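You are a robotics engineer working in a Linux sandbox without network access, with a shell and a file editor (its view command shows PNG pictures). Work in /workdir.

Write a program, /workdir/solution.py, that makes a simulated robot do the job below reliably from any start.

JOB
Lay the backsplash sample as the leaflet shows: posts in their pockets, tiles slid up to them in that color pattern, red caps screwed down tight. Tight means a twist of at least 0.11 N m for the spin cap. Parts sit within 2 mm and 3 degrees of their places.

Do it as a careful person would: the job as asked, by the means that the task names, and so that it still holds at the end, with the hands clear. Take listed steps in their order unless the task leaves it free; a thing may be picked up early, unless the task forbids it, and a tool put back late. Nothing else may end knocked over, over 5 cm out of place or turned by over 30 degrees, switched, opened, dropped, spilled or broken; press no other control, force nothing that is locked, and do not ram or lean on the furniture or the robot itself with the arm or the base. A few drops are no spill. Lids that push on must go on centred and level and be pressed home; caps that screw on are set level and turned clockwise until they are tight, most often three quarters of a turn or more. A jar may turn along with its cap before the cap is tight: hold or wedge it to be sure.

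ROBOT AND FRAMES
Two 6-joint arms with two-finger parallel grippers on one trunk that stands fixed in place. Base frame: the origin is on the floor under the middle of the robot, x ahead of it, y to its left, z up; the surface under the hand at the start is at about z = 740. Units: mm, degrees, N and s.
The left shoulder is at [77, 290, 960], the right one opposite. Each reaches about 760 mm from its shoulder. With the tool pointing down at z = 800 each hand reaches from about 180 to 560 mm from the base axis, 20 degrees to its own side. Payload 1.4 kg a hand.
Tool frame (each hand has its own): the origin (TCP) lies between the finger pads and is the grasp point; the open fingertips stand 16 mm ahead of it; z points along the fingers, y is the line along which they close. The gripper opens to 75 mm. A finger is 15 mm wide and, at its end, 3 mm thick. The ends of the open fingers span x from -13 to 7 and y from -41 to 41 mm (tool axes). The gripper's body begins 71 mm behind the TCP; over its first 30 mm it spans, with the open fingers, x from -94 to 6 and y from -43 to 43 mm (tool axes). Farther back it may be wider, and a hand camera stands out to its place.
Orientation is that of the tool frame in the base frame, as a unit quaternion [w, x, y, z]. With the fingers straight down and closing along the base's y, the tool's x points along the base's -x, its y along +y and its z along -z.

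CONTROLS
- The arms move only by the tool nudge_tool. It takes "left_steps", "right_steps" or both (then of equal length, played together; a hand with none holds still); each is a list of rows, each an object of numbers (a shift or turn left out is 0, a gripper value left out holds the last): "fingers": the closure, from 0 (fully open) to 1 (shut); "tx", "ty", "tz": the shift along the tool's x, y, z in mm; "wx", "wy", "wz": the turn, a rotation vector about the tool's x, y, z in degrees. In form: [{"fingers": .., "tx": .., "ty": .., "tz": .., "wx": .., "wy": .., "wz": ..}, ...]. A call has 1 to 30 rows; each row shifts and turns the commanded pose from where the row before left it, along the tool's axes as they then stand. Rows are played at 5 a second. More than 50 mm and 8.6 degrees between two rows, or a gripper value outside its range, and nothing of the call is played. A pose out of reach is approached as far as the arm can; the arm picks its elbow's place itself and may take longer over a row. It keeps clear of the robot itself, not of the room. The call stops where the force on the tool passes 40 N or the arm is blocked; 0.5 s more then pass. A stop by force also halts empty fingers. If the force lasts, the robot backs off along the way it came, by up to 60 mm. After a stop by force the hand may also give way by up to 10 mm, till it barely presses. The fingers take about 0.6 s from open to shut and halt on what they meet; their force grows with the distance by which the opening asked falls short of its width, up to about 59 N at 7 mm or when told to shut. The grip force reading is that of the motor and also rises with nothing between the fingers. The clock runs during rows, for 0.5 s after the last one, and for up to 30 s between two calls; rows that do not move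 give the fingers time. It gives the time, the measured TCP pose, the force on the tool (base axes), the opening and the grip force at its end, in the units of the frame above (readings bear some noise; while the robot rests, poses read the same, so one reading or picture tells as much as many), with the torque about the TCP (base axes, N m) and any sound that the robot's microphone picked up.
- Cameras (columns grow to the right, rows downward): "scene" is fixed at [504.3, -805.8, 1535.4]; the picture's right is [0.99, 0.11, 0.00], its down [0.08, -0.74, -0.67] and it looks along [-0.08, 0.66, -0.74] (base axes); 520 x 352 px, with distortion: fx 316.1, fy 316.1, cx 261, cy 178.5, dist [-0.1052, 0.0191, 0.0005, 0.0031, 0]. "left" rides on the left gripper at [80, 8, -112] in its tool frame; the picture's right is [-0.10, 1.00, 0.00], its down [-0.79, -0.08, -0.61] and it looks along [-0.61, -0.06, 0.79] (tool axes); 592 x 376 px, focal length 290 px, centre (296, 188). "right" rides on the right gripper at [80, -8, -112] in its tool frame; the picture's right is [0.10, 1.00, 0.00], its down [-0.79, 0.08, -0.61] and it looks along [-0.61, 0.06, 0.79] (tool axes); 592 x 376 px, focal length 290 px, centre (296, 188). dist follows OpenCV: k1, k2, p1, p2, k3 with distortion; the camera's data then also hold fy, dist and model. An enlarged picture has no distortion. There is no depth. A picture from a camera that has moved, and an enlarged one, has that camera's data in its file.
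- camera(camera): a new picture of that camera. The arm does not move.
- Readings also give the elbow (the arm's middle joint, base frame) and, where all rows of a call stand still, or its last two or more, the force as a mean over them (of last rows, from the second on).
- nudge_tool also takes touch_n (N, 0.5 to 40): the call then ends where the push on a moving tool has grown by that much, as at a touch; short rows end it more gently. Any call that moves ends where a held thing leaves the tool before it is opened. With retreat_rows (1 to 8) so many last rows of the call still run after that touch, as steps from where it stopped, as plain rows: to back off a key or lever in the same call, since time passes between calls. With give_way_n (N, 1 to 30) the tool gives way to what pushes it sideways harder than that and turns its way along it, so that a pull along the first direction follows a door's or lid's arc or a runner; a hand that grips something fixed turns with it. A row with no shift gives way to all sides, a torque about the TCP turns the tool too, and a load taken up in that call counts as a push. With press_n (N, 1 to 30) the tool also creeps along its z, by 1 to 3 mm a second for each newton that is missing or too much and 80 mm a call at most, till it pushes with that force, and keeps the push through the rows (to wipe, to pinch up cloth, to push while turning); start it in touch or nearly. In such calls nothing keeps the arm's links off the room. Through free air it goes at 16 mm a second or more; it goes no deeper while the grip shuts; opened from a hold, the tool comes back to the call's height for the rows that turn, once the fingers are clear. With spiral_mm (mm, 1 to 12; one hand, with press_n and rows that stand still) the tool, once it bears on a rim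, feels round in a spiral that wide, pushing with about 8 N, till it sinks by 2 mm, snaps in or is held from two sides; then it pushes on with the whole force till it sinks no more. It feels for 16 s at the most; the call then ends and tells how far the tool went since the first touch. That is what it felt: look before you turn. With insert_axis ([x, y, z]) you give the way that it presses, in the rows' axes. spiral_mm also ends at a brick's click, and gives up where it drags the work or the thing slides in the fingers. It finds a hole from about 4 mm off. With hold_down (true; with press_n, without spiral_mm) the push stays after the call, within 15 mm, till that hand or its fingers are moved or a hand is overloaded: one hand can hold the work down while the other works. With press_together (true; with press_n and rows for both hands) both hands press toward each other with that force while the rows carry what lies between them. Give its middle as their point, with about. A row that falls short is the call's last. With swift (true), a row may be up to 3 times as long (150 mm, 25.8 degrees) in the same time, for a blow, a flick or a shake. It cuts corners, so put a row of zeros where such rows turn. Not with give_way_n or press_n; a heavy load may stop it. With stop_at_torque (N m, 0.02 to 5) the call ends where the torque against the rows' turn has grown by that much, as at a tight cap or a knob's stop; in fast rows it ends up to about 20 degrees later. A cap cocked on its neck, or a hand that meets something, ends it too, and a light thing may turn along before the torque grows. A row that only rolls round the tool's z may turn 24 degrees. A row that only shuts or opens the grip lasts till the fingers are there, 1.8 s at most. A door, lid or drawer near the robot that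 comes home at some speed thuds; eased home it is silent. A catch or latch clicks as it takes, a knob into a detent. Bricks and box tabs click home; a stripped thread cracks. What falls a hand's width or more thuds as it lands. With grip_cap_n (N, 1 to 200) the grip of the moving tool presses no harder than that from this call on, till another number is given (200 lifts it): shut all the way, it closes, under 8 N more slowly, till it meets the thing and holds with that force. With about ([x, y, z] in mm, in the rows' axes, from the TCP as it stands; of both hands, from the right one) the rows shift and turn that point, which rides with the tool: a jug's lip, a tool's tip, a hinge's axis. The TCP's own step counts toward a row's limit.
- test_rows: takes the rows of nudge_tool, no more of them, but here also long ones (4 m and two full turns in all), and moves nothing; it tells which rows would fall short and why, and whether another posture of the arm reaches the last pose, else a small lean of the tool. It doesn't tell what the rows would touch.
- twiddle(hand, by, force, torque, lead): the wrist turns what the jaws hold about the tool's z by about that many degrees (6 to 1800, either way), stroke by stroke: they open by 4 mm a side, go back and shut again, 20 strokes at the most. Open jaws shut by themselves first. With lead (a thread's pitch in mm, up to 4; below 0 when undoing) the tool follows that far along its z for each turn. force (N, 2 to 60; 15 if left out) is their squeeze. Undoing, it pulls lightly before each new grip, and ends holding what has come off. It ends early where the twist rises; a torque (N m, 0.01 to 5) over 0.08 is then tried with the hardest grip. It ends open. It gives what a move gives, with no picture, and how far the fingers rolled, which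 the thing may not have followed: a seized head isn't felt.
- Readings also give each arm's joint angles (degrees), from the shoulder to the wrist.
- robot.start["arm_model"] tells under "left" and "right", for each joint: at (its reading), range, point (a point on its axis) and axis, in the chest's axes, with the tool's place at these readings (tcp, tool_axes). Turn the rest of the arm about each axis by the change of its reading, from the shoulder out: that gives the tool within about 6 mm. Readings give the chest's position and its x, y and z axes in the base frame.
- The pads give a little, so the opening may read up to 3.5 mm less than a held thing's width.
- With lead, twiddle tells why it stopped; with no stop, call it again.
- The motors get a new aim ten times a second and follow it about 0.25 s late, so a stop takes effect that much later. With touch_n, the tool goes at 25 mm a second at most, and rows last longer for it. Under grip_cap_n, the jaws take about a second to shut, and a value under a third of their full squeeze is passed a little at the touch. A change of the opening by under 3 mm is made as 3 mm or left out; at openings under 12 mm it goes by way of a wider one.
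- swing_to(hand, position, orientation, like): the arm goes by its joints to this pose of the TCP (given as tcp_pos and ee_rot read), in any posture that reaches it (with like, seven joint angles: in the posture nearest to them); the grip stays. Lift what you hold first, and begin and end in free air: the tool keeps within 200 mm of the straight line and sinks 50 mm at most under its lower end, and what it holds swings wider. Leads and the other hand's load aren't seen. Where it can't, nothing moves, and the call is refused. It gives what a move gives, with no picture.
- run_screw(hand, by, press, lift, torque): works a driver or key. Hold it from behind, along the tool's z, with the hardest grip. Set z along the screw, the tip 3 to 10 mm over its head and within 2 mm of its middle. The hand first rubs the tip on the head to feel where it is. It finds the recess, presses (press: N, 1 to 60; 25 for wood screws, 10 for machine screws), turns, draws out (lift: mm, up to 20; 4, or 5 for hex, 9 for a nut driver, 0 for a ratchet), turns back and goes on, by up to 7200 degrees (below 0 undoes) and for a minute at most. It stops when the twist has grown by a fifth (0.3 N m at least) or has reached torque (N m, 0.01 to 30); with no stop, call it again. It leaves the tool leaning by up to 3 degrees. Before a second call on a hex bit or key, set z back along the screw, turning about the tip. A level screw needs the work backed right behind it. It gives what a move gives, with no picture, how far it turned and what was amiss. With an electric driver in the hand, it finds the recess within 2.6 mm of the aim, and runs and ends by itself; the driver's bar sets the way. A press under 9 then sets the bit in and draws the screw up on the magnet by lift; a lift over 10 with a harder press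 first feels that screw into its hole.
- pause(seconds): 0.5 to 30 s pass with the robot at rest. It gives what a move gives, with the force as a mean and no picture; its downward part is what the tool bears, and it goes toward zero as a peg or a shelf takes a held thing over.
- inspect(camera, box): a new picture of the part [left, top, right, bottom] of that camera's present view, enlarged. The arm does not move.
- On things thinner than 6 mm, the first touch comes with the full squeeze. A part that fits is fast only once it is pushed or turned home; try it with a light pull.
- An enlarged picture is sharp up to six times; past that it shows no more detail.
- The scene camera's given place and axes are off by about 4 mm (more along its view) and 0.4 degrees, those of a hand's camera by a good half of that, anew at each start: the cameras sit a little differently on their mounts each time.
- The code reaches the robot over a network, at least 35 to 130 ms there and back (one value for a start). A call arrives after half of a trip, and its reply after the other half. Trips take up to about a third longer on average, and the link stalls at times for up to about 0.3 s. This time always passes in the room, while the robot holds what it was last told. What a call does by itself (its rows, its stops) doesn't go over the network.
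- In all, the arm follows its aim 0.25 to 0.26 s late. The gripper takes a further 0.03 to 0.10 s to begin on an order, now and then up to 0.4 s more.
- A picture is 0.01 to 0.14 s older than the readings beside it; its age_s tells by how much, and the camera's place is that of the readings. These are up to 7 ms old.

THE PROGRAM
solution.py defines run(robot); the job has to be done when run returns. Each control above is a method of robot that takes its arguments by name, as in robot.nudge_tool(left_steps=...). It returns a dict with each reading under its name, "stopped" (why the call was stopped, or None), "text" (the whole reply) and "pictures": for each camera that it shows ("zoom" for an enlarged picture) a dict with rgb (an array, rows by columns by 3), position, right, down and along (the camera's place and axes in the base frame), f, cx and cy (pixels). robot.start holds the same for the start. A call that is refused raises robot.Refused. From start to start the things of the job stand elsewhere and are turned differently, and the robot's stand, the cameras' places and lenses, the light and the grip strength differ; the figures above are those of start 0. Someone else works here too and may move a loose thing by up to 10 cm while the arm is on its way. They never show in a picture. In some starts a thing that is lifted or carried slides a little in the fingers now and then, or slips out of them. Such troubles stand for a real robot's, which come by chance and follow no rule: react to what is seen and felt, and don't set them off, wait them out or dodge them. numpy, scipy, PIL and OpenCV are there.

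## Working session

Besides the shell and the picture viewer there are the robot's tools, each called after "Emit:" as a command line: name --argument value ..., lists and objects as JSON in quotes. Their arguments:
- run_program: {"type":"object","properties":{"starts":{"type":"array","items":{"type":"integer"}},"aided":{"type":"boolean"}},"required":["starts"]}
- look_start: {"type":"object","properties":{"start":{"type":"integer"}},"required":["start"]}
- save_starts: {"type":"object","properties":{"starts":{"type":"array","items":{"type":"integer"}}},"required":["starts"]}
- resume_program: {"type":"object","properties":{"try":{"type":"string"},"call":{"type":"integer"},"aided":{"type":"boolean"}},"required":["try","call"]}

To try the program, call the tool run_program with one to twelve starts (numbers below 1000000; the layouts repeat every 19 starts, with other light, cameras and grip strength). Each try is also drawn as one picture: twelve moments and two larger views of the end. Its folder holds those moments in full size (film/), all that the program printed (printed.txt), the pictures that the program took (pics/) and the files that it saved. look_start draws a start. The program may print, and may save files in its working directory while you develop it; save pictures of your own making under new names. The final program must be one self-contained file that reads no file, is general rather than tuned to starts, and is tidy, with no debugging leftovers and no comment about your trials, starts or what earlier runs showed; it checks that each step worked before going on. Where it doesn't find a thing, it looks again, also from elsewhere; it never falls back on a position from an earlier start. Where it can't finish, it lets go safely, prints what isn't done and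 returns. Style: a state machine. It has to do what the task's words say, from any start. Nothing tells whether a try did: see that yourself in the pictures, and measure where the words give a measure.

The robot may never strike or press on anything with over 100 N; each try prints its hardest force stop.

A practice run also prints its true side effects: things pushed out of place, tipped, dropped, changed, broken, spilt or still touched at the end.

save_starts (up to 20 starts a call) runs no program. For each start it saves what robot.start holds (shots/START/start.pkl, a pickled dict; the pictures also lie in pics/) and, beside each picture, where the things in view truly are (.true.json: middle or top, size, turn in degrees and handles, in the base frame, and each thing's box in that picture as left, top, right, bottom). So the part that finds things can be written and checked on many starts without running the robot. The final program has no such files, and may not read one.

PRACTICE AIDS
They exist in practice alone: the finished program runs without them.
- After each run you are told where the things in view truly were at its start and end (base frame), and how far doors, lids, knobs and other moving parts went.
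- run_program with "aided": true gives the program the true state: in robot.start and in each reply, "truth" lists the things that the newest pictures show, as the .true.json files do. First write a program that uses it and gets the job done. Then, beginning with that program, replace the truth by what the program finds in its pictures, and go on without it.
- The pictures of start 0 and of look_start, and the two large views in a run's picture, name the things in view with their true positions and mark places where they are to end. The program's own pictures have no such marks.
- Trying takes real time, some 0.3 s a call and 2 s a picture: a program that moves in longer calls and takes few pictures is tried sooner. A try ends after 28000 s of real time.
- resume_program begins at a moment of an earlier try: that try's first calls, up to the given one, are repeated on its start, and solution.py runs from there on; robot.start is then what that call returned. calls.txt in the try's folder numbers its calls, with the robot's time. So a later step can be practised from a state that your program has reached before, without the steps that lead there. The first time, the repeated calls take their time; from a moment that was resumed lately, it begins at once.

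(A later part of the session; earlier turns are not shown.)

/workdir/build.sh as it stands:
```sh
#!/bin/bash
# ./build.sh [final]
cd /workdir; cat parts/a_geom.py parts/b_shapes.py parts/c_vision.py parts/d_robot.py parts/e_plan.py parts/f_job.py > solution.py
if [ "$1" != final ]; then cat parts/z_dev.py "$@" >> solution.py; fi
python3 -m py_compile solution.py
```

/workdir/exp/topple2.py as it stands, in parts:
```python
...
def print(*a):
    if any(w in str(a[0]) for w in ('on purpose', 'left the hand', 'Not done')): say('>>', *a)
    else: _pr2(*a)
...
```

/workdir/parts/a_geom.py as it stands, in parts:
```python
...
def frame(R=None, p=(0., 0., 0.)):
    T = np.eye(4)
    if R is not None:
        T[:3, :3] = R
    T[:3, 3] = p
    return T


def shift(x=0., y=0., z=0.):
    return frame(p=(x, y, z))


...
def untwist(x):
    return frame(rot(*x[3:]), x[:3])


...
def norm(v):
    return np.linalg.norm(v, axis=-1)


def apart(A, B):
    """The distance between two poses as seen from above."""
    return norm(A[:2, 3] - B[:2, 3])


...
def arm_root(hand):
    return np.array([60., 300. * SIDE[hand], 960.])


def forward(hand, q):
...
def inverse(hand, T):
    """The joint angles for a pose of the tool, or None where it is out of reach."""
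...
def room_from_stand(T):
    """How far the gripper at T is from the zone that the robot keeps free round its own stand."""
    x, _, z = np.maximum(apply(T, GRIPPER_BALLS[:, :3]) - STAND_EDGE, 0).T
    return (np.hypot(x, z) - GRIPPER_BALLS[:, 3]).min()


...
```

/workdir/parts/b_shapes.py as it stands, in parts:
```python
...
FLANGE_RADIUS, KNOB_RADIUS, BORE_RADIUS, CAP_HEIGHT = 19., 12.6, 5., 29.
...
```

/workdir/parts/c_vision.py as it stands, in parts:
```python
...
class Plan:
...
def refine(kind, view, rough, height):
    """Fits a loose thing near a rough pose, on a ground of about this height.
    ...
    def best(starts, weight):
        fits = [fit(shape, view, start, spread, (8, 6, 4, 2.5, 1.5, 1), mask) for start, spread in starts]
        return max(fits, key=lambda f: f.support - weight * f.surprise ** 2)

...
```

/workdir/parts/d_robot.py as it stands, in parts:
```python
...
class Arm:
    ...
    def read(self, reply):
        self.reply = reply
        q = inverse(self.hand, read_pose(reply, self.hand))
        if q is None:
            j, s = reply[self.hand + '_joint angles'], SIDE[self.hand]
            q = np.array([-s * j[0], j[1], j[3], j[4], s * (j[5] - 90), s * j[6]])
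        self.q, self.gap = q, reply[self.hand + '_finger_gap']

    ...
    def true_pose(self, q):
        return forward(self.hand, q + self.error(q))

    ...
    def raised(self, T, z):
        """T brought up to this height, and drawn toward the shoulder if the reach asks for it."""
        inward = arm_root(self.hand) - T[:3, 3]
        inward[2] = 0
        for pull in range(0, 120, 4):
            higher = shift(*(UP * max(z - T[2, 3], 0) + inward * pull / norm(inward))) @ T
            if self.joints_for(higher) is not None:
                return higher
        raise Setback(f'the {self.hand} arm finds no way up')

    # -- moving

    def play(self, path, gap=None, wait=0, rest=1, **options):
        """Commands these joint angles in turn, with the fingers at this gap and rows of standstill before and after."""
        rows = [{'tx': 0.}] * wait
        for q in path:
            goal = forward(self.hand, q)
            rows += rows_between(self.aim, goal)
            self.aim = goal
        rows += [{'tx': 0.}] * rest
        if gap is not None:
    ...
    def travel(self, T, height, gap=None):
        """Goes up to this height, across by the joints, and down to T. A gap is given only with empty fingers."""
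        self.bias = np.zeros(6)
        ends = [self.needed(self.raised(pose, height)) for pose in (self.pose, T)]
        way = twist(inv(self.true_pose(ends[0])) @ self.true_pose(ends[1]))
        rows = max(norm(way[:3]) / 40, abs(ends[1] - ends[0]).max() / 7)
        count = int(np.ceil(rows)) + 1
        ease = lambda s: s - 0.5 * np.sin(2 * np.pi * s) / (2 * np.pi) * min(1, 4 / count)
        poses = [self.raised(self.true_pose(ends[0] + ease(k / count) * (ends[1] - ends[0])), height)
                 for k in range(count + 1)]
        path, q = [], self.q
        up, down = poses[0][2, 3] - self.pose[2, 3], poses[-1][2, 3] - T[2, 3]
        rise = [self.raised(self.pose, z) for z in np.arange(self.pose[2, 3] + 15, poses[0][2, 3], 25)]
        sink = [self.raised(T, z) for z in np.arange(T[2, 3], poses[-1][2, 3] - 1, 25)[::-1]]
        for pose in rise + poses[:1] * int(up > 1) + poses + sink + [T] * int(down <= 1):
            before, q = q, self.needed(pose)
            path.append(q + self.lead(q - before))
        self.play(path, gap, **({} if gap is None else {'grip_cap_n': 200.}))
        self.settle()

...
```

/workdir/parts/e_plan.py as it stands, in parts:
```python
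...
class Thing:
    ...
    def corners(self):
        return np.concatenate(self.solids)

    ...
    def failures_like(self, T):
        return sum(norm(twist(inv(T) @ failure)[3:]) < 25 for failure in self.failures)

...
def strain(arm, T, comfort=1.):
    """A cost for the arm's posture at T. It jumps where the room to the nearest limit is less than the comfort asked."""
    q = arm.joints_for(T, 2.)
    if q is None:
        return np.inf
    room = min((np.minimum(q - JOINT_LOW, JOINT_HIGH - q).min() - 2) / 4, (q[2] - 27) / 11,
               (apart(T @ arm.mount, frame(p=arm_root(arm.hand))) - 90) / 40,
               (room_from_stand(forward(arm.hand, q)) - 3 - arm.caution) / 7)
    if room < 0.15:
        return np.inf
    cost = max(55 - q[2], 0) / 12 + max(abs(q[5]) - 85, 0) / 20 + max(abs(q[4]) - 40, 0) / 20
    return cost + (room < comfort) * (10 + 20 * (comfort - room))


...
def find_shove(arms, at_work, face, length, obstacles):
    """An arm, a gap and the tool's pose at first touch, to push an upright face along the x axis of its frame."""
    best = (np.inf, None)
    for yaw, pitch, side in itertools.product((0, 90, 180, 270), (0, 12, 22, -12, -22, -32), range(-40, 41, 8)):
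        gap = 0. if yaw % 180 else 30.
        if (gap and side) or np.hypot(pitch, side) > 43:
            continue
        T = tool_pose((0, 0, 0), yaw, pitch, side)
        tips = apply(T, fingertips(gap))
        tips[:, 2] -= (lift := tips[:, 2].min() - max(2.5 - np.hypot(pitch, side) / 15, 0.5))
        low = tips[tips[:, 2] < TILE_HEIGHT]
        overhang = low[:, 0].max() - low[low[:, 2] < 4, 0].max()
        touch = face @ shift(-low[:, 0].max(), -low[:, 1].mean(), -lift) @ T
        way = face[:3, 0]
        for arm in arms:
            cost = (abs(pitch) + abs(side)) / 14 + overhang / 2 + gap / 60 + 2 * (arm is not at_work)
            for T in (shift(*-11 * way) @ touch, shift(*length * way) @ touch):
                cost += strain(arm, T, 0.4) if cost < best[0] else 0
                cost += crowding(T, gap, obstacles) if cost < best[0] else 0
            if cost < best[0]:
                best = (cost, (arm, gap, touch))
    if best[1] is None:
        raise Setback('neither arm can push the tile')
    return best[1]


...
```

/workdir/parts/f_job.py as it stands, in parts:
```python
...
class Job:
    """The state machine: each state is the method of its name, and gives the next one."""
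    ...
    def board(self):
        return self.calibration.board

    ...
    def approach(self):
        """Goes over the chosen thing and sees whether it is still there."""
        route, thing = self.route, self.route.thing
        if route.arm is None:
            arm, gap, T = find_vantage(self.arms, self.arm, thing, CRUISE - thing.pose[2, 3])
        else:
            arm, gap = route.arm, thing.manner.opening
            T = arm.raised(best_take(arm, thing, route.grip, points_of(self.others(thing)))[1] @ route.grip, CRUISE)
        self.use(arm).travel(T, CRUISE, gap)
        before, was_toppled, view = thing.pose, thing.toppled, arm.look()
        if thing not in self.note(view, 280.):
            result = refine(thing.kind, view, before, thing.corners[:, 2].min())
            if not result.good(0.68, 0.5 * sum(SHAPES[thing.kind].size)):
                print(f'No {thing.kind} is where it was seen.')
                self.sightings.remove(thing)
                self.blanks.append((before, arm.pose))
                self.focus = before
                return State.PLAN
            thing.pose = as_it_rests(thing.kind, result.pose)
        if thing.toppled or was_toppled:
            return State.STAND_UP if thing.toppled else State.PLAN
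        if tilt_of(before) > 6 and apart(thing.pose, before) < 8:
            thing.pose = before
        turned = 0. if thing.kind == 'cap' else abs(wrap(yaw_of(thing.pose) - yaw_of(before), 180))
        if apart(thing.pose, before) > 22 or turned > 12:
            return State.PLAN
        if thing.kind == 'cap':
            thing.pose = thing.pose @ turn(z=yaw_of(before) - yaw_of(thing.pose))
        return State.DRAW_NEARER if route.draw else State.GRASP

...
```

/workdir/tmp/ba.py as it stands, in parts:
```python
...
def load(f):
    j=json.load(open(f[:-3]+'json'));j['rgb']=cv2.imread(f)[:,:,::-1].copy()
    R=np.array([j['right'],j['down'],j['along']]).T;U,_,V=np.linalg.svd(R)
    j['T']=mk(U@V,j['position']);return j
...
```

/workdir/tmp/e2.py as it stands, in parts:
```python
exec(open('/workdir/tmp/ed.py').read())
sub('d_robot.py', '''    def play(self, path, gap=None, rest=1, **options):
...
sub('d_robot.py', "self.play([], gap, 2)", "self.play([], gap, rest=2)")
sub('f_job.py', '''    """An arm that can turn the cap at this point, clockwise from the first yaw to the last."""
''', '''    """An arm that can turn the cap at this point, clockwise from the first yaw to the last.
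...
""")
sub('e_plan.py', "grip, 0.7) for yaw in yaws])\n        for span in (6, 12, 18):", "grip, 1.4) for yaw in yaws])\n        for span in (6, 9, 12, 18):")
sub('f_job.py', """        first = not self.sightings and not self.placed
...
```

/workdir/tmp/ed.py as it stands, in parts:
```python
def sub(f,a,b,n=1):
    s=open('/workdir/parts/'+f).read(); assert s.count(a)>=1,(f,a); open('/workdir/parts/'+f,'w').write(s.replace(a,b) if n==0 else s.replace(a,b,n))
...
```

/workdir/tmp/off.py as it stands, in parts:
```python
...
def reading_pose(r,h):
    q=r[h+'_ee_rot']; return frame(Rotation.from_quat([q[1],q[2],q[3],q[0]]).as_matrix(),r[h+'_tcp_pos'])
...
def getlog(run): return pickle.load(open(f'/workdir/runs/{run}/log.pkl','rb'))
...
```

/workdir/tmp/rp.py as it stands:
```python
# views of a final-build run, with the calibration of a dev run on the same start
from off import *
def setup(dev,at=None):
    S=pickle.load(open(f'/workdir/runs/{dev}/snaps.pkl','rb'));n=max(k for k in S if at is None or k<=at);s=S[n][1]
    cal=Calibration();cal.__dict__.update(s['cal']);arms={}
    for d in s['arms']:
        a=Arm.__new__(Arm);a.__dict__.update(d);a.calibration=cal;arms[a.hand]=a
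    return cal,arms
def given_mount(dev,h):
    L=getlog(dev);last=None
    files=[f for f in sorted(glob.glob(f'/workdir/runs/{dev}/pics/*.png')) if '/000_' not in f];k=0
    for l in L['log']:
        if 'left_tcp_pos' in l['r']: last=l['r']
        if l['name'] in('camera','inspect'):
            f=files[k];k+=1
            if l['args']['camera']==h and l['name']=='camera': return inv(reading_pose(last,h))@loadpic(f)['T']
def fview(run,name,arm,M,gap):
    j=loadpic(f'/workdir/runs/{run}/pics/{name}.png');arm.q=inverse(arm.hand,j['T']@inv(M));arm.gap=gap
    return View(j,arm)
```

View /workdir/tmp/m.png

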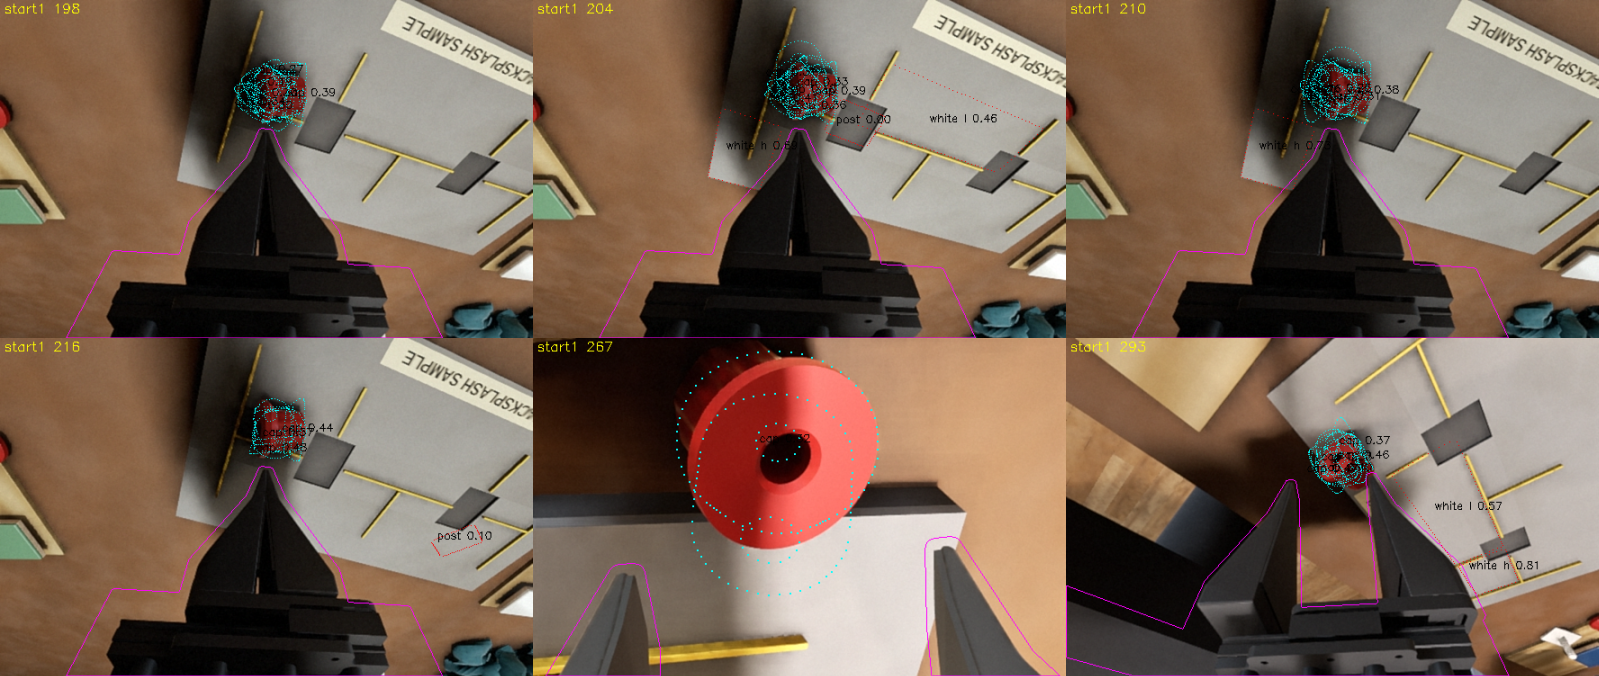

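```bash
cd /workdir && python3 - <<'E'
exec(open('/workdir/tmp/ed.py').read())
sub('f_job.py',"            result = refine(thing.kind, view, before, thing.corners[:, 2].min())\n",
"            middle = before @ shift(z=CAP_HEIGHT / 2) if was_toppled else before\n            result = refine(thing.kind, view, middle, thing.corners[:, 2].min())\n")
sub('e_plan.py',"                cost += strain(arm, T, 0.4)\n            if cost < best[0]:\n                cost += 8 * (1","                cost += strain(arm, T, 0.4) + 6 * thing.failures_like(T)\n            if cost < best[0]:\n                cost += 8 * (1")
E
grep -c "fell short" runs/03[0-6]*/printed.txt | grep -v ":0"; grep -h "Setback" runs/03[3-6]*/printed.txt | sed 's/^\[[0-9]*\] //; s/[0-9.]\+ mm/N mm/' | sort | uniq -c | sort -rn; sed -n '/^def find_vantage/,$p' parts/e_plan.py
```

```text
runs/033_start172/printed.txt:2
      4 Setback in PUT: the right arm was stopped: stopped in row 5 (right hand): the held thing left the tool; the commanded pose is now the measured one.
      3 Setback in PUT: the right hand stays N mm from its aim.
      3 Setback in PUT: the right arm was stopped: stopped in row 6 (right hand): the held thing left the tool; the commanded pose is now the measured one.
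      3 Setback in PUT: the left arm was stopped: stopped in row 6 (left hand): the held thing left the tool; the commanded pose is now the measured one.
      3 Setback in PUT: the green long tile is not in the hand as it was taken.
      2 Setback in SCREW: the fingers closed to N mm on the cap.
      1 Setback in SCREW: the right hand stays N mm from its aim.
      1 Setback in SCREW: the right arm was stopped: stopped in row 4 (right hand): the held thing left the tool; the commanded pose is now the measured one.
      1 Setback in PUT: the right arm was stopped: stopped in row 9 (right hand): the held thing left the tool; the commanded pose is now the measured one.
      1 Setback in PUT: the right arm was stopped: stopped in row 28 (right hand): the held thing left the tool; the commanded pose is now the measured one.
      1 Setback in PUT: the right arm was stopped: stopped in row 11 (right hand): the held thing left the tool; the commanded pose is now the measured one.
      1 Setback in PUT: the left arm was stopped: stopped in row 5 (left hand): the held thing left the tool; the commanded pose is now the measured one.
      1 Setback in PUT: the left arm was stopped: stopped in row 12 (left hand): the held thing left the tool; the commanded pose is now the measured one.
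      1 Setback in GRASP: the right arm was stopped: stopped in row 1 (right hand): the force on the tool passed its limit at 40 N (the readings are from after the stop); the commanded pose is now the measured one.
      1 Setback in GRASP: the post is not where it was seen.
      1 Setback in GRASP: the left arm fell short of its way.
      1 Setback in GRASP: the cap is not where it was seen.
      1 Setback in APPROACH: the left arm fell short of its way.
def find_vantage(arms, at_work, thing, height, across=False):
    """An arm, a gap and a pose of the tool, this far above a thing, from which the camera sees its outline.

    A view across the thing's length shows best where its ends lie.
    """
    outline = thing.points[abs(surface(thing.kind)[:, :2] / np.array(SHAPES[thing.kind].size)).max(1) > 0.47]
    best = (np.inf, None)
    for arm, gap in itertools.product(arms, (0., FULL_GAP)):
        for yaw, pitch, back in itertools.product(range(0, 360, 30), (0, -15), (-10, 35, 70, 110, 160)):
            T = levelled(thing.pose, thing.pose[2, 3]) @ turn(z=yaw) @ tool_pose((-back, 0, height), 0, pitch)
            cost = back / 100 - pitch / 40 + 3 * (arm is not at_work) + across * abs(wrap(yaw - 90, 180)) / 12
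            if cost < best[0]:
                cost += strain(arm, T, 0.4) + 6 * thing.failures_like(T)
            if cost < best[0]:
                cost += 8 * (1 - arm.in_sight(T, gap, outline).mean()) + abs(arm.joints_for(T) - arm.q).max() / 100
            if cost < best[0]:
                best = (cost, (arm, gap, T))
    if best[1] is None:
        raise Setback(f'neither hand can look at the {thing.kind}')
    return best[1]
```

```bash
cd /workdir/tmp && cat > t98.py <<'E'
from rp import *
run='038_start1';L=getlog(run)
S=pickle.load(open(f'/workdir/runs/{run}/snaps.pkl','rb'))
for n in (29,33):
    l=L['log'][n-1];prev=[x for x in L['log'][:n-1] if 'left_tcp_pos' in x['r']][-1]
    T=reading_pose(prev['r'],'left');print(n,l['name'])
    for k,r in enumerate(l['args']['left_steps'],1):
        T=T@untwist(np.array([r.get(a,0) for a in ('tx','ty','tz','wx','wy','wz')]))
        print(k,T[:3,3],inverse('left',T),'room %.1f'%room_from_stand(T),'cam %.0f'%apart(T@shift(80,8,-112),frame(p=arm_root('left'))))
    print('end',reading_pose(l['r'],'left')[:3,3],inverse('left',reading_pose(l['r'],'left')))
E
python3 t98.py
```

```text
29 nudge_tool
1 [234.99 241.19 829.73] [-28.87  -0.49 142.05  40.94  -1.13 -55.51] room 19.6 cam 182
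2 [234.98 241.26 837.76] [-28.85  -1.82 141.07  43.25  -1.13 -55.53] room 23.5 cam 182
3 [231.6  243.09 833.89] [-28.86  -0.97 141.53  42.99  -1.13 -55.53] room 19.4 cam 180
4 [227.71 246.28 835.02] [-27.66  -2.64 142.63  42.22  -1.1  -49.52] room 18.1 cam 165
5 [223.99 248.26 835.11] [-26.64  -3.47 143.3   41.69  -1.07 -43.71] room 16.2 cam 151
6 [220.32 249.7  835.11] [-25.6   -4.33 143.98  41.14  -1.04 -37.74] room 14.2 cam 136
7 [216.77 250.58 835.01] [-24.52  -5.22 144.69  40.57  -1.01 -31.56] room 12.7 cam 122
8 [213.42 250.88 834.89] [-23.4   -6.15 145.42  40.    -0.98 -25.14] room 11.8 cam 107
9 [210.41 250.61 834.87] [-22.23  -7.15 146.15  39.46  -0.95 -18.47] room 11.7 cam 94
10 [207.88 249.78 834.85] [-21.03  -8.19 146.89  38.93  -0.91 -11.59] room 12.4 cam 81
11 [205.98 248.46 834.8 ] [-19.8   -9.26 147.65  38.38  -0.88  -4.56] room 14.1 cam 72
12 [205.4  247.6  834.77] [-19.17  -9.77 148.01  38.1   -0.87  -1.  ] room 15.4 cam 68
13 [204.81 246.75 834.73] [-18.55 -10.34 148.42  37.84  -0.84   2.56] room 16.7 cam 66
14 [204.64 245.77 834.69] [-17.91 -10.85 148.78  37.55  -0.84   6.11] room 18.4 cam 66
15 [204.46 244.78 834.65] [-17.3  -11.41 149.19  37.27  -0.81   9.68] room 20.2 cam 66
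16 [204.94 242.73 834.54] [-16.07 -12.46 149.96  36.7   -0.77  16.72] room 23.9 cam 71
17 [206.21 240.74 834.41] [-14.87 -13.47 150.73  36.11  -0.74  23.59] room 21.3 cam 80
18 [208.18 238.94 834.27] [-13.7  -14.43 151.49  35.5   -0.71  30.25] room 19.5 cam 91
19 [210.75 237.43 834.12] [-12.58 -15.34 152.25  34.87  -0.68  36.67] room 18.1 cam 102
20 [213.79 236.27 833.95] [-11.49 -16.19 152.99  34.22  -0.65  42.85] room 16.2 cam 114
21 [217.23 235.5  833.78] [-10.45 -16.98 153.73  33.56  -0.63  48.81] room 14.6 cam 126
22 [221.   235.14 833.6 ] [ -9.43 -17.73 154.47  32.86  -0.6   54.61] room 13.5 cam 137
23 [225.07 235.22 833.4 ] [ -8.43 -18.45 155.22  32.13  -0.57  60.33] room 12.8 cam 148
24 [220.55 235.36 821.07] [ -8.64 -15.22 156.44  29.39  -0.57  60.05] room 5.6 cam 147
25 [219.47 235.47 796.32] [ -8.66  -9.33 159.9   20.02  -0.57  60.08] room 0.9 cam 146
26 [219.47 235.47 796.32] [ -8.66  -9.33 159.9   20.02  -0.57  60.08] room 0.9 cam 146
end [212.3 248.  837.1] [-21.28  -7.84 145.93  39.2   -0.94 -12.55]
33 nudge_tool
1 [211.82 247.7  836.9 ] [-21.63  -8.13 146.19  39.    -0.68 -12.21] room 15.7 cam 85
2 [206.79 247.2  832.48] [-19.84  -7.12 146.74  38.48  -1.84  -7.16] room 13.9 cam 77
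3 [209.71 244.32 836.16] [-18.14  -7.94 146.29  38.71  -2.72  -2.08] room 19.8 cam 75
4 [207.81 242.89 834.31] [-16.27  -7.04 146.3   38.64  -3.69   3.54] room 21.6 cam 74
5 [207.16 241.95 833.67] [-15.24  -6.96 146.52  38.45  -4.23   6.63] room 22.9 cam 74
6 [206.51 241.02 833.04] [-14.21  -6.94 146.8   38.24  -4.77   9.73] room 24.2 cam 75
7 [207.31 239.71 833.14] [-13.09  -6.82 146.81  38.13  -5.34  13.03] room 27.1 cam 78
8 [208.12 238.4  833.24] [-11.99  -6.78 146.89  37.99  -5.92  16.36] room 26.0 cam 82
9 [209.46 237.15 833.33] [-10.84  -6.64 146.92  37.83  -6.51  19.74] room 25.2 cam 87
10 [210.8  235.89 833.42] [ -9.73  -6.57 147.03  37.64  -7.09  23.16] room 24.4 cam 92
11 [212.6  234.82 833.49] [ -8.6   -6.41 147.08  37.44  -7.67  26.45] room 24.1 cam 98
12 [214.39 233.76 833.56] [ -7.52  -6.32 147.2   37.21  -8.24  29.79] room 23.8 cam 105
13 [218.56 232.2  833.66] [ -5.45  -6.04 147.4   36.73  -9.32  35.98] room 24.3 cam 117
14 [222.97 231.25 833.72] [ -3.58  -5.75 147.59  36.25 -10.29  41.59] room 25.3 cam 130
15 [227.43 230.84 833.75] [ -1.88  -5.46 147.79  35.77 -11.17  46.68] room 25.4 cam 141
16 [231.98 230.89 833.76] [ -0.29  -5.18 147.98  35.29 -12.    51.45] room 25.8 cam 151
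17 [235.46 231.29 837.12] [ -0.49  -6.03 147.53  35.55 -11.67  51.17] room 29.8 cam 152
18 [235.46 231.29 837.12] [ -0.49  -6.03 147.53  35.55 -11.67  51.17] room 29.8 cam 152
end [212.2 247.9 837.4] [-21.46  -8.12 146.05  39.14  -0.68 -12.02]
```

```bash
cd /workdir && python3 - <<'E'
exec(open('/workdir/tmp/ed.py').read())
sub('d_robot.py',"""    # -- moving

    def play(""",'''    def camera_room(self, T):
        """How far the camera is, with the tool at T, from the zone that the robot keeps free round the shoulder."""
        return apart(T @ self.mount, frame(p=arm_root(self.hand))) - 90

    def past_shoulder(self, T):
        """T moved outward if the camera would meet the shoulder."""
        outward = (T[:3, 3] - arm_root(self.hand)) * (1, 1, 0)
        return shift(*outward / norm(outward) * max(6 - self.camera_room(T), 0)) @ T

    # -- moving

    def play(''')
sub('d_robot.py',"""        poses = [self.raised(self.true_pose(ends[0] + ease(k / count) * (ends[1] - ends[0])), height)
                 for k in range(count + 1)]
""","""        poses = [self.true_pose(ends[0] + ease(k / count) * (ends[1] - ends[0])) for k in range(count + 1)]
        poses = [self.raised(self.past_shoulder(pose), height) for pose in poses]
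""")
sub('e_plan.py',"""               (apart(T @ arm.mount, frame(p=arm_root(arm.hand))) - 90) / 40,
               (room_from_stand(forward(arm.hand, q)) - 3 - arm.caution) / 7)""","""               arm.camera_room(T) / 40, (room_from_stand(forward(arm.hand, q)) - 3 - arm.caution) / 7)""")
E
./build.sh; awk 'length>124{print FILENAME": "FNR}' parts/[a-f]*.py
```

```text
(no output)
```

Emit:
run_program --starts '[172,203,207,208,209,210,211,212]' --aided true

```text
start 172: the program ran to its end; ended at 959 s after 667 calls; force stops 0; side effects: none; picture: runs/039_start172/film.png
truly, at the start (base frame, mm): tile backer board middle [384.0, -96.0, 749.0], turned -98.0 degrees; green long tile middle [533.0, -512.0, 758.0], turned -79.0 degrees; white long tile middle [510.0, 205.0, 758.0], turned -90.0 degrees; green long tile middle [430.0, 205.0, 758.0], turned -90.0 degrees; white half tile middle [455.0, -528.0, 758.0], turned -79.0 degrees; blue half tile middle [376.0, -544.0, 758.0], turned -79.0 degrees; leveling post middle [307.0, 226.0, 764.0], turned -152.0 degrees; leveling post middle [354.0, -456.0, 763.0], turned -149.0 degrees; spin cap middle [238.0, 227.0, 759.0], turned -111.0 degrees; spin cap middle [416.0, -453.0, 760.0], turned -112.0 degrees; right tile board middle [421.0, -535.0, 747.0], turned -79.0 degrees; left tile board middle [395.0, 205.0, 747.0], turned -90.0 degrees; cold handle middle [494.0, 700.0, 787.0], turned -90.0 degrees; knurled bonnet nut middle [500.0, 783.0, 766.0], turned -90.0 degrees; bearing ring middle [590.0, 700.0, 760.0], turned -90.0 degrees
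truly, at the end (base frame, mm): tile backer board middle [384.0, -96.0, 749.0], turned -98.0 degrees; green long tile middle [357.0, -93.0, 758.0], turned 82.0 degrees; white long tile middle [400.0, -176.0, 758.0], turned -98.0 degrees; green long tile middle [420.0, -24.0, 758.0], turned -98.0 degrees; white half tile middle [373.0, 21.0, 758.0], turned 82.0 degrees; blue half tile middle [342.0, -206.0, 758.0], turned 83.0 degrees; leveling post middle [394.0, -21.0, 768.0], turned 80.0 degrees; leveling post middle [373.0, -172.0, 768.0], turned -100.0 degrees; spin cap middle [394.0, -21.0, 776.0], turned -136.0 degrees; spin cap middle [373.0, -172.0, 776.0], turned -65.0 degrees; right tile board middle [421.0, -535.0, 747.0], turned -79.0 degrees; left tile board middle [395.0, 205.0, 747.0], turned -90.0 degrees; cold handle middle [494.0, 700.0, 787.0], turned -90.0 degrees
[48] The left post does not sit as it should.
[470] The front middle green long tile stands 1.2 mm off.
[540] Setback in PUT: the right arm was stopped: stopped in row 5 (right hand): the held thing left the tool; the commanded pose is now the measured one.
[541] The cap has left the hand.
[666] The sample is laid and both caps are tight.
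front middle g 0.8 -0.8 z4.0 y0.0; rear right whi 0.6 0.6 z4.0 y0.0; rear left gree 0.1 -0.8 z4.0 y0.0; front left whi 0.3 -0.8 z4.0 y0.0; front right bl 0.2 0.1 z4.0 y1.0; left post 0.7 -0.5 z14.0 y-2.0; right post 0.4 -0.3 z14.0 y-2.0; left cap 0.7 -0.5 z22.0 ; right cap 0.4 -0.3 z22.0 
standoffs -0.7 -0.0 1.2 0.2 0.0 -0.3 0.6 0.7

start 203: the program ran to its end; ended at 899 s after 578 calls; force stops 0; side effects: none; picture: runs/039_start203/film.png
truly, at the start (base frame, mm): tile backer board middle [462.0, -225.0, 749.0], turned -94.0 degrees; green long tile middle [545.0, -527.0, 758.0], turned -87.0 degrees; white long tile middle [564.0, 113.0, 758.0], turned -84.0 degrees; green long tile middle [484.0, 106.0, 758.0], turned -84.0 degrees; white half tile middle [465.0, -531.0, 758.0], turned -87.0 degrees; blue half tile middle [385.0, -536.0, 758.0], turned -87.0 degrees; leveling post middle [325.0, 169.0, 764.0], turned 119.0 degrees; leveling post middle [481.0, -631.0, 761.0], turned 85.0 degrees; spin cap middle [312.0, 67.0, 760.0], turned 95.0 degrees; spin cap middle [345.0, -617.0, 760.0], turned -29.0 degrees; cold handle middle [544.0, 600.0, 787.0], turned -90.0 degrees; right tile board middle [430.0, -534.0, 747.0], turned -87.0 degrees; left tile board middle [450.0, 102.0, 747.0], turned -84.0 degrees; knurled bonnet nut middle [550.0, 683.0, 766.0], turned -90.0 degrees; bearing ring middle [640.0, 600.0, 760.0], turned -90.0 degrees
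truly, at the end (base frame, mm): tile backer board middle [462.0, -225.0, 749.0], turned -94.0 degrees; green long tile middle [435.0, -223.0, 758.0], turned 86.0 degrees; white long tile middle [483.0, -304.0, 758.0], turned -95.0 degrees; green long tile middle [495.0, -151.0, 758.0], turned -95.0 degrees; blue half tile middle [427.0, -338.0, 758.0], turned -94.0 degrees; leveling post middle [467.0, -149.0, 768.0], turned 84.0 degrees; spin cap middle [467.0, -149.0, 776.0], turned -19.0 degrees; spin cap middle [456.0, -302.0, 776.0], turned 35.0 degrees; right tile board middle [430.0, -534.0, 747.0], turned -87.0 degrees; cold handle middle [544.0, 600.0, 787.0], turned -90.0 degrees; bearing ring middle [640.0, 600.0, 760.0], turned -90.0 degrees; left tile board middle [449.0, 102.0, 747.0], turned -84.0 degrees
[577] The sample is laid and both caps are tight.
front middle g -0.1 -0.7 z4.0 y0.0; rear right whi 0.9 0.1 z4.0 y-1.0; rear left gree 0.3 1.4 z4.0 y-1.0; front right bl 0.6 -0.6 z4.0 y0.0; left post 0.2 -0.3 z14.0 y-2.0; right post 0.8 -0.6 z14.0 y-3.0; left cap 0.2 -0.3 z22.0 ; right cap 0.8 -0.6 z22.0 
standoffs 0.6 -0.5 0.4 -0.1 0.3

start 207: the program ran to its end; ended at 1280 s after 848 calls; force stops 0; side effects: none; picture: runs/039_start207/film.png
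truly, at the start (base frame, mm): tile backer board middle [531.0, -49.0, 749.0], turned -99.0 degrees; green long tile middle [617.0, -400.0, 758.0], turned -99.0 degrees; white long tile middle [610.0, 255.0, 758.0], turned -90.0 degrees; green long tile middle [530.0, 255.0, 758.0], turned -90.0 degrees; white half tile middle [538.0, -387.0, 758.0], turned -99.0 degrees; blue half tile middle [459.0, -374.0, 758.0], turned -99.0 degrees; leveling post middle [456.0, 249.0, 764.0], turned -62.0 degrees; leveling post middle [391.0, -466.0, 761.0], turned -122.0 degrees; spin cap middle [361.0, 353.0, 758.0], turned 77.0 degrees; spin cap middle [431.0, -295.0, 760.0], turned 67.0 degrees; right tile board middle [504.0, -381.0, 747.0], turned -99.0 degrees; left tile board middle [495.0, 255.0, 747.0], turned -90.0 degrees
truly, at the end (base frame, mm): tile backer board middle [531.0, -49.0, 749.0], turned -99.0 degrees; green long tile middle [505.0, -44.0, 758.0], turned 81.0 degrees; white long tile middle [546.0, -128.0, 758.0], turned 81.0 degrees; green long tile middle [569.0, 23.0, 758.0], turned -99.0 degrees; white half tile middle [522.0, 69.0, 758.0], turned 81.0 degrees; blue half tile middle [487.0, -158.0, 758.0], turned -98.0 degrees; leveling post middle [543.0, 26.0, 768.0], turned -99.0 degrees; leveling post middle [520.0, -124.0, 768.0], turned 79.0 degrees; spin cap middle [543.0, 26.0, 776.0], turned 38.0 degrees; spin cap middle [520.0, -124.0, 776.0], turned -98.0 degrees; right tile board middle [504.0, -381.0, 747.0], turned -99.0 degrees; left tile board middle [495.0, 255.0, 747.0], turned -90.0 degrees
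[258] Setback in PUT: the right arm was stopped: stopped in row 5 (right hand): the held thing left the tool; the commanded pose is now the measured one.
[259] The blue half tile has left the hand.
[608] The front middle green long tile stands 1.4 mm off.
[662] The front left white half tile stands 1.3 mm off.
[847] The sample is laid and both caps are tight.
front middle g -0.9 -0.1 z4.0 y0.0; rear right whi -0.7 0.8 z4.0 y0.0; rear left gree -0.7 -0.1 z4.0 y0.0; front left whi -0.5 -0.9 z4.0 y0.0; front right bl -0.1 -0.0 z4.0 y1.0; left post 0.4 0.1 z14.0 y0.0; right post -0.6 0.9 z14.0 y-2.0; left cap 0.4 0.1 z22.0 ; right cap -0.6 0.9 z22.0 
standoffs -0.1 0.6 1.4 -0.1 1.3 0.1 -0.2 -0.3 0.2 0.0 0.6

start 208: the program ran to its end; ended at 1035 s after 649 calls; force stops 0; side effects: none; picture: runs/039_start208/film.png
truly, at the start (base frame, mm): tile backer board middle [465.0, -118.0, 749.0], turned 85.0 degrees; green long tile middle [584.0, -487.0, 758.0], turned -95.0 degrees; white long tile middle [611.0, 225.0, 758.0], turned -91.0 degrees; green long tile middle [531.0, 226.0, 758.0], turned -91.0 degrees; white half tile middle [505.0, -480.0, 758.0], turned -95.0 degrees; blue half tile middle [425.0, -473.0, 758.0], turned -95.0 degrees; leveling post middle [332.0, 117.0, 758.0], turned 116.0 degrees; leveling post middle [379.0, -543.0, 764.0], turned 113.0 degrees; spin cap middle [439.0, 207.0, 760.0], turned 160.0 degrees; spin cap middle [439.0, -383.0, 760.0], turned -82.0 degrees; right tile board middle [470.0, -477.0, 747.0], turned -95.0 degrees; left tile board middle [496.0, 226.0, 747.0], turned -91.0 degrees
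truly, at the end (base frame, mm): tile backer board middle [465.0, -118.0, 749.0], turned 85.0 degrees; green long tile middle [492.0, -120.0, 758.0], turned 85.0 degrees; white long tile middle [444.0, -40.0, 758.0], turned -95.0 degrees; green long tile middle [432.0, -191.0, 758.0], turned -95.0 degrees; white half tile middle [481.0, -235.0, 758.0], turned 85.0 degrees; blue half tile middle [501.0, -6.0, 758.0], turned 86.0 degrees; leveling post middle [458.0, -194.0, 768.0], turned -96.0 degrees; spin cap middle [471.0, -42.0, 776.0], turned 68.0 degrees; spin cap middle [458.0, -194.0, 776.0], turned -51.0 degrees; right tile board middle [470.0, -477.0, 747.0], turned -95.0 degrees; left tile board middle [496.0, 226.0, 747.0], turned -91.0 degrees; cold handle middle [594.0, 700.0, 787.0], turned -90.0 degrees
[216] Setback in PUT: the left arm was stopped: stopped in row 11 (left hand): the held thing left the tool; the commanded pose is now the measured one.
[217] The white long tile has left the hand.
[648] The sample is laid and both caps are tight.
front middle g 0.4 -0.7 z4.0 y0.0; rear right whi -0.5 1.3 z4.0 y0.0; rear left gree 0.8 0.1 z4.0 y0.0; front left whi -0.6 0.3 z4.0 y0.0; front right bl 0.1 0.3 z4.0 y1.0; left post 0.1 0.3 z14.0 y-1.0; right cap -0.2 0.6 z22.0 ; left cap 0.1 0.3 z22.0 
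standoffs 0.4 0.3 0.7 0.3 0.1

start 209: the program ran to its end; ended at 787 s after 526 calls; force stops 0; side effects: none; picture: runs/039_start209/film.png
truly, at the start (base frame, mm): tile backer board middle [382.0, -108.0, 749.0], turned -65.0 degrees; green long tile middle [537.0, -436.0, 758.0], turned -94.0 degrees; white long tile middle [542.0, 253.0, 758.0], turned -80.0 degrees; green long tile middle [463.0, 239.0, 758.0], turned -80.0 degrees; white half tile middle [457.0, -431.0, 758.0], turned -94.0 degrees; blue half tile middle [377.0, -426.0, 758.0], turned -94.0 degrees; leveling post middle [307.0, 166.0, 764.0], turned 167.0 degrees; leveling post middle [393.0, -529.0, 761.0], turned 178.0 degrees; spin cap middle [366.0, 299.0, 760.0], turned 40.0 degrees; spin cap middle [281.0, -377.0, 760.0], turned 156.0 degrees; right tile board middle [422.0, -429.0, 747.0], turned -94.0 degrees; left tile board middle [429.0, 233.0, 747.0], turned -80.0 degrees
truly, at the end (base frame, mm): tile backer board middle [382.0, -107.0, 749.0], turned -65.0 degrees; green long tile middle [358.0, -119.0, 758.0], turned 115.0 degrees; white long tile middle [439.0, -166.0, 758.0], turned -65.0 degrees; green long tile middle [374.0, -27.0, 758.0], turned -65.0 degrees; white half tile middle [310.0, -14.0, 758.0], turned 115.0 degrees; blue half tile middle [407.0, -223.0, 758.0], turned -65.0 degrees; leveling post middle [350.0, -38.0, 768.0], turned 114.0 degrees; spin cap middle [350.0, -38.0, 776.0], turned -46.0 degrees; spin cap middle [414.0, -177.0, 776.0], turned 173.0 degrees; right tile board middle [422.0, -429.0, 747.0], turned -94.0 degrees; left tile board middle [429.0, 233.0, 747.0], turned -80.0 degrees
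[525] The sample is laid and both caps are tight.
front middle g 0.7 -0.4 z4.0 y0.0; rear right whi 1.2 0.3 z4.0 y0.0; rear left gree 0.5 0.2 z4.0 y0.0; front left whi -0.1 0.4 z4.0 y0.0; front right bl 1.1 0.0 z4.0 y0.0; left post 0.3 0.2 z14.0 y-1.0; right post 0.6 -0.6 z14.0 y-1.0; left cap 0.3 0.2 z22.0 ; right cap 0.6 -0.6 z22.0 
standoffs 0.0 -0.0 0.4 0.1 0.7

start 210: the program ran to its end; ended at 904 s after 596 calls; force stops 0; side effects: none; picture: runs/039_start210/film.png
truly, at the start (base frame, mm): tile backer board middle [384.0, -97.0, 749.0], turned -98.0 degrees; green long tile middle [533.0, -512.0, 758.0], turned -79.0 degrees; white long tile middle [510.0, 205.0, 758.0], turned -90.0 degrees; green long tile middle [430.0, 205.0, 758.0], turned -90.0 degrees; white half tile middle [455.0, -528.0, 758.0], turned -79.0 degrees; blue half tile middle [376.0, -544.0, 758.0], turned -79.0 degrees; leveling post middle [307.0, 226.0, 764.0], turned -152.0 degrees; leveling post middle [354.0, -457.0, 763.0], turned -149.0 degrees; spin cap middle [238.0, 227.0, 759.0], turned -111.0 degrees; spin cap middle [416.0, -453.0, 760.0], turned -112.0 degrees; right tile board middle [420.0, -535.0, 747.0], turned -79.0 degrees; left tile board middle [395.0, 205.0, 747.0], turned -90.0 degrees; cold handle middle [494.0, 700.0, 787.0], turned -90.0 degrees; knurled bonnet nut middle [500.0, 783.0, 766.0], turned -90.0 degrees; bearing ring middle [590.0, 700.0, 760.0], turned -90.0 degrees
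truly, at the end (base frame, mm): tile backer board middle [384.0, -97.0, 749.0], turned -98.0 degrees; green long tile middle [357.0, -93.0, 758.0], turned 82.0 degrees; white long tile middle [400.0, -176.0, 758.0], turned -98.0 degrees; green long tile middle [421.0, -25.0, 758.0], turned -98.0 degrees; white half tile middle [373.0, 21.0, 758.0], turned 82.0 degrees; blue half tile middle [342.0, -206.0, 758.0], turned 83.0 degrees; leveling post middle [374.0, -172.0, 768.0], turned -98.0 degrees; spin cap middle [394.0, -21.0, 776.0], turned -116.0 degrees; spin cap middle [374.0, -172.0, 776.0], turned -65.0 degrees; right tile board middle [420.0, -535.0, 747.0], turned -79.0 degrees; left tile board middle [395.0, 205.0, 747.0], turned -90.0 degrees; cold handle middle [494.0, 700.0, 787.0], turned -90.0 degrees
[208] Setback in PUT: the right arm was stopped: stopped in row 5 (right hand): the held thing left the tool; the commanded pose is now the measured one.
[209] The blue half tile has left the hand.
[595] The sample is laid and both caps are tight.
front middle g -0.2 -0.9 z4.0 y0.0; rear right whi -0.4 0.4 z4.0 y0.0; rear left gree -0.0 0.2 z4.0 y0.0; front left whi -0.7 -0.9 z4.0 y0.0; front right bl -0.8 -0.0 z4.0 y1.0; right post -0.7 0.5 z14.0 y0.0; left cap -0.3 -0.7 z22.0 ; right cap -0.7 0.5 z22.0 
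standoffs -0.3 0.1 0.8 0.5 -0.2

start 211: the program ran to its end; ended at 984 s after 658 calls; force stops 0; side effects: none; picture: runs/039_start211/film.png
truly, at the start (base frame, mm): tile backer board middle [453.0, -5.0, 749.0], turned 103.0 degrees; green long tile middle [603.0, -351.0, 758.0], turned -97.0 degrees; white long tile middle [614.0, 301.0, 758.0], turned -93.0 degrees; green long tile middle [534.0, 305.0, 758.0], turned -93.0 degrees; white half tile middle [523.0, -341.0, 758.0], turned -97.0 degrees; blue half tile middle [444.0, -331.0, 758.0], turned -97.0 degrees; leveling post middle [408.0, 380.0, 764.0], turned 75.0 degrees; leveling post middle [501.0, -436.0, 762.0], turned -123.0 degrees; spin cap middle [337.0, 265.0, 758.0], turned -20.0 degrees; spin cap middle [376.0, -283.0, 760.0], turned -97.0 degrees; left tile board middle [499.0, 306.0, 747.0], turned -93.0 degrees; right tile board middle [489.0, -337.0, 747.0], turned -97.0 degrees
truly, at the end (base frame, mm): tile backer board middle [453.0, -6.0, 749.0], turned 103.0 degrees; green long tile middle [479.0, -1.0, 758.0], turned -77.0 degrees; white long tile middle [410.0, 63.0, 758.0], turned -77.0 degrees; green long tile middle [444.0, -87.0, 758.0], turned 103.0 degrees; white half tile middle [504.0, -112.0, 758.0], turned 103.0 degrees; blue half tile middle [453.0, 111.0, 758.0], turned -77.0 degrees; leveling post middle [436.0, 68.0, 768.0], turned -79.0 degrees; leveling post middle [470.0, -81.0, 768.0], turned -80.0 degrees; spin cap middle [436.0, 68.0, 776.0], turned 145.0 degrees; spin cap middle [470.0, -81.0, 776.0], turned -52.0 degrees; right tile board middle [488.0, -337.0, 747.0], turned -97.0 degrees; left tile board middle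 [500.0, 306.0, 747.0], turned -93.0 degrees
[520] Setback in GRASP: the cap is not where it was seen.
[657] The sample is laid and both caps are tight.
front middle g -1.0 -0.1 z4.0 y0.0; rear right whi 0.5 -0.0 z4.0 y0.0; rear left gree -0.5 0.6 z4.0 y0.0; front left whi -0.2 0.6 z4.0 y0.0; front right bl -0.6 0.1 z4.0 y0.0; right post -0.5 -0.1 z14.0 y-2.0; left post -0.5 0.3 z14.0 y-3.0; right cap -0.5 -0.1 z22.0 ; left cap -0.5 0.3 z22.0 
standoffs 0.8 -0.5 0.1 -0.2 0.2

start 212: the program ran to its end; ended at 881 s after 607 calls; force stops 0; side effects: none; picture: runs/039_start212/film.png
truly, at the start (base frame, mm): tile backer board middle [317.0, -152.0, 749.0], turned 99.0 degrees; green long tile middle [499.0, -499.0, 758.0], turned -96.0 degrees; white long tile middle [457.0, 179.0, 758.0], turned -99.0 degrees; green long tile middle [378.0, 192.0, 758.0], turned -99.0 degrees; white half tile middle [419.0, -490.0, 758.0], turned -96.0 degrees; blue half tile middle [339.0, -482.0, 758.0], turned -96.0 degrees; leveling post middle [197.0, 212.0, 764.0], turned -6.0 degrees; leveling post middle [407.0, -393.0, 762.0], turned -155.0 degrees; spin cap middle [303.0, 233.0, 760.0], turned 152.0 degrees; spin cap middle [418.0, -582.0, 759.0], turned 149.0 degrees; left tile board middle [344.0, 197.0, 747.0], turned -99.0 degrees; teal crew t-shirt middle [672.0, 263.0, 784.0], its own corners (two of the hem, then the upper outer ends) [[578.0, 255.0, 743.0], [682.0, 282.0, 742.0], [591.0, 134.0, 752.0], [603.0, 323.0, 741.0]], the middle of its top edge [782.0, 231.0, 744.0], 12% lying open; tile leaflet middle [695.0, -205.0, 873.0], turned -101.0 degrees; right tile board middle [384.0, -487.0, 747.0], turned -96.0 degrees
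truly, at the end (base frame, mm): tile backer board middle [317.0, -152.0, 749.0], turned 99.0 degrees; green long tile middle [343.0, -148.0, 758.0], turned 100.0 degrees; white long tile middle [278.0, -81.0, 758.0], turned -80.0 degrees; green long tile middle [303.0, -232.0, 758.0], turned -81.0 degrees; white half tile middle [362.0, -262.0, 758.0], turned -81.0 degrees; blue half tile middle [324.0, -35.0, 758.0], turned 100.0 degrees; leveling post middle [329.0, -228.0, 768.0], turned -82.0 degrees; leveling post middle [304.0, -77.0, 768.0], turned -83.0 degrees; spin cap middle [304.0, -77.0, 776.0], turned -4.0 degrees; spin cap middle [329.0, -228.0, 776.0], turned -171.0 degrees; right tile board middle [384.0, -487.0, 747.0], turned -96.0 degrees; left tile board middle [344.0, 197.0, 747.0], turned -99.0 degrees
[27] Setback in GRASP: the post is not where it was seen.
[606] The sample is laid and both caps are tight.
front middle g -0.1 0.1 z4.0 y1.0; rear right whi -0.2 1.0 z4.0 y1.0; rear left gree -0.4 -0.1 z4.0 y0.0; front left whi -1.1 -0.8 z4.0 y0.0; front right bl -0.1 1.2 z4.0 y1.0; left post -0.5 0.0 z14.0 y-1.0; right post -0.3 1.1 z14.0 y-2.0; right cap -0.3 1.1 z22.0 ; left cap -0.5 0.0 z22.0 
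standoffs -0.1 -0.5 -0.2 0.6 0.1
```

```bash
cd /workdir && python3 - <<'E'
import glob,re,collections
D=collections.defaultdict(list);T=collections.defaultdict(list)
for f in sorted(glob.glob('runs/0[23]*/log.txt')):
    s=int(f.split('start')[1].split('/')[0]);t=open(f).read()
    if 'both caps are tight' not in t: continue
    m=re.search(r'TRUTH (.*)',t)
    if not m: continue
    for p in m.group(1).split(';'):
        y=re.search(r' y(-?[\d.]+)',p)
        if y: (D if 'post' in p else T)[s%19].append(int(float(y.group(1))))
for k in sorted(D): print(k,sorted(D[k]),'tiles mean %.2f'%(sum(T[k])/len(T[k])))
print(collections.Counter(sum(D.values(),[])))
E
python3 - <<'E'
import pickle
L=pickle.load(open('/workdir/runs/039_start211/log.pkl','rb'))
print([t for t in L['log'][-1]['r']['truth'] if 'post' in t['name'] or 'backer' in t['name']])
E
```

```text
0 [-2, -2, -2, -2, -2, -2, -1, -1] tiles mean 0.10
1 [-2, -2, -2, -2, -2, -2, -2, -1, 0] tiles mean 0.08
2 [-3, -3, -3, -2, -2, -2, -2, -1] tiles mean -0.30
3 [-2, -2, -2, -2, -2, -2, -2, -2, -1, -1, 0, 0] tiles mean 0.30
4 [-2, -2, -2, -2, -1, -1] tiles mean -0.07
5 [-2, -2, -1, -1] tiles mean 0.00
6 [-2, -2, 0, 0] tiles mean 0.50
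7 [-3, -3, -2, -2, -2, -1, -1, 0, 0] tiles mean -0.20
8 [-3, -3, -3, -2, -2, -2, -2, -2, -2, -2, -1, -1, 0] tiles mean -0.20
9 [-3, -3, -2, -2, -2, -2, -1, -1, -1, -1, 0, 0] tiles mean -0.26
10 [-2, -2, -1, -1, -1, 0] tiles mean 0.03
11 [-2, -1, -1, -1] tiles mean 0.30
12 [-3, -2, -2, -1] tiles mean -0.40
13 [-3, -3, -3, -3, -2, -2, -2, -2] tiles mean -0.47
14 [-2, -2, -2, -1, -1, 0] tiles mean 0.20
15 [-3, -3, -3, -2, -2, -2, -2, -1, -1, -1] tiles mean -0.20
16 [-3, -2, -2, -2, -1, 0] tiles mean -0.05
17 [-2, -2, -2, -2, -2, -2, -2, -2, -1, 0, 0, 0, 0, 0] tiles mean 0.33
18 [-2, -1, -1, -1, -1, 0] tiles mean 0.10
Counter({-2: 75, -1: 36, -3: 19, 0: 19})
[{'name': 'tile backer board', 'centre': [453.0, -6.0, 749.0], 'size': [370.0, 200.0, 18.0], 'yaw': 103.0, 'tilt': 0, 'foot_top_z': [740.0, 758.0]}, {'name': 'leveling post', 'centre': [436.0, 68.0, 768.0], 'size': [34.0, 44.0, 36.0], 'yaw': -79.0, 'tilt': 0, 'foot_top_z': [750.0, 786.0]}, {'name': 'leveling post', 'centre': [470.0, -81.0, 768.0], 'size': [34.0, 44.0, 36.0], 'yaw': -80.0, 'tilt': 0, 'foot_top_z': [750.0, 786.0]}]
```

```bash
cd /workdir && cat > exp/board.py <<'E'


# experiment: the board's estimate is thrown off on purpose
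RNG = np.random.default_rng(); WHEN = [int(RNG.integers(1, 4)), int(RNG.integers(4, 8))]
_tick = Job.tick
def _dtick(self, slot):
    r = _tick(self, slot)
    if len(self.done) in WHEN:
        d = RNG.choice([-1, 1]) * RNG.uniform(15, 40)
        self.calibration.state[26:28] += d * self.board[:2, 0]; print('THROWN OFF by %.0f after %d' % (d, len(self.done)))
    return r
Job.tick = _dtick
E
./build.sh exp/board.py
```

```text
(no output)
```

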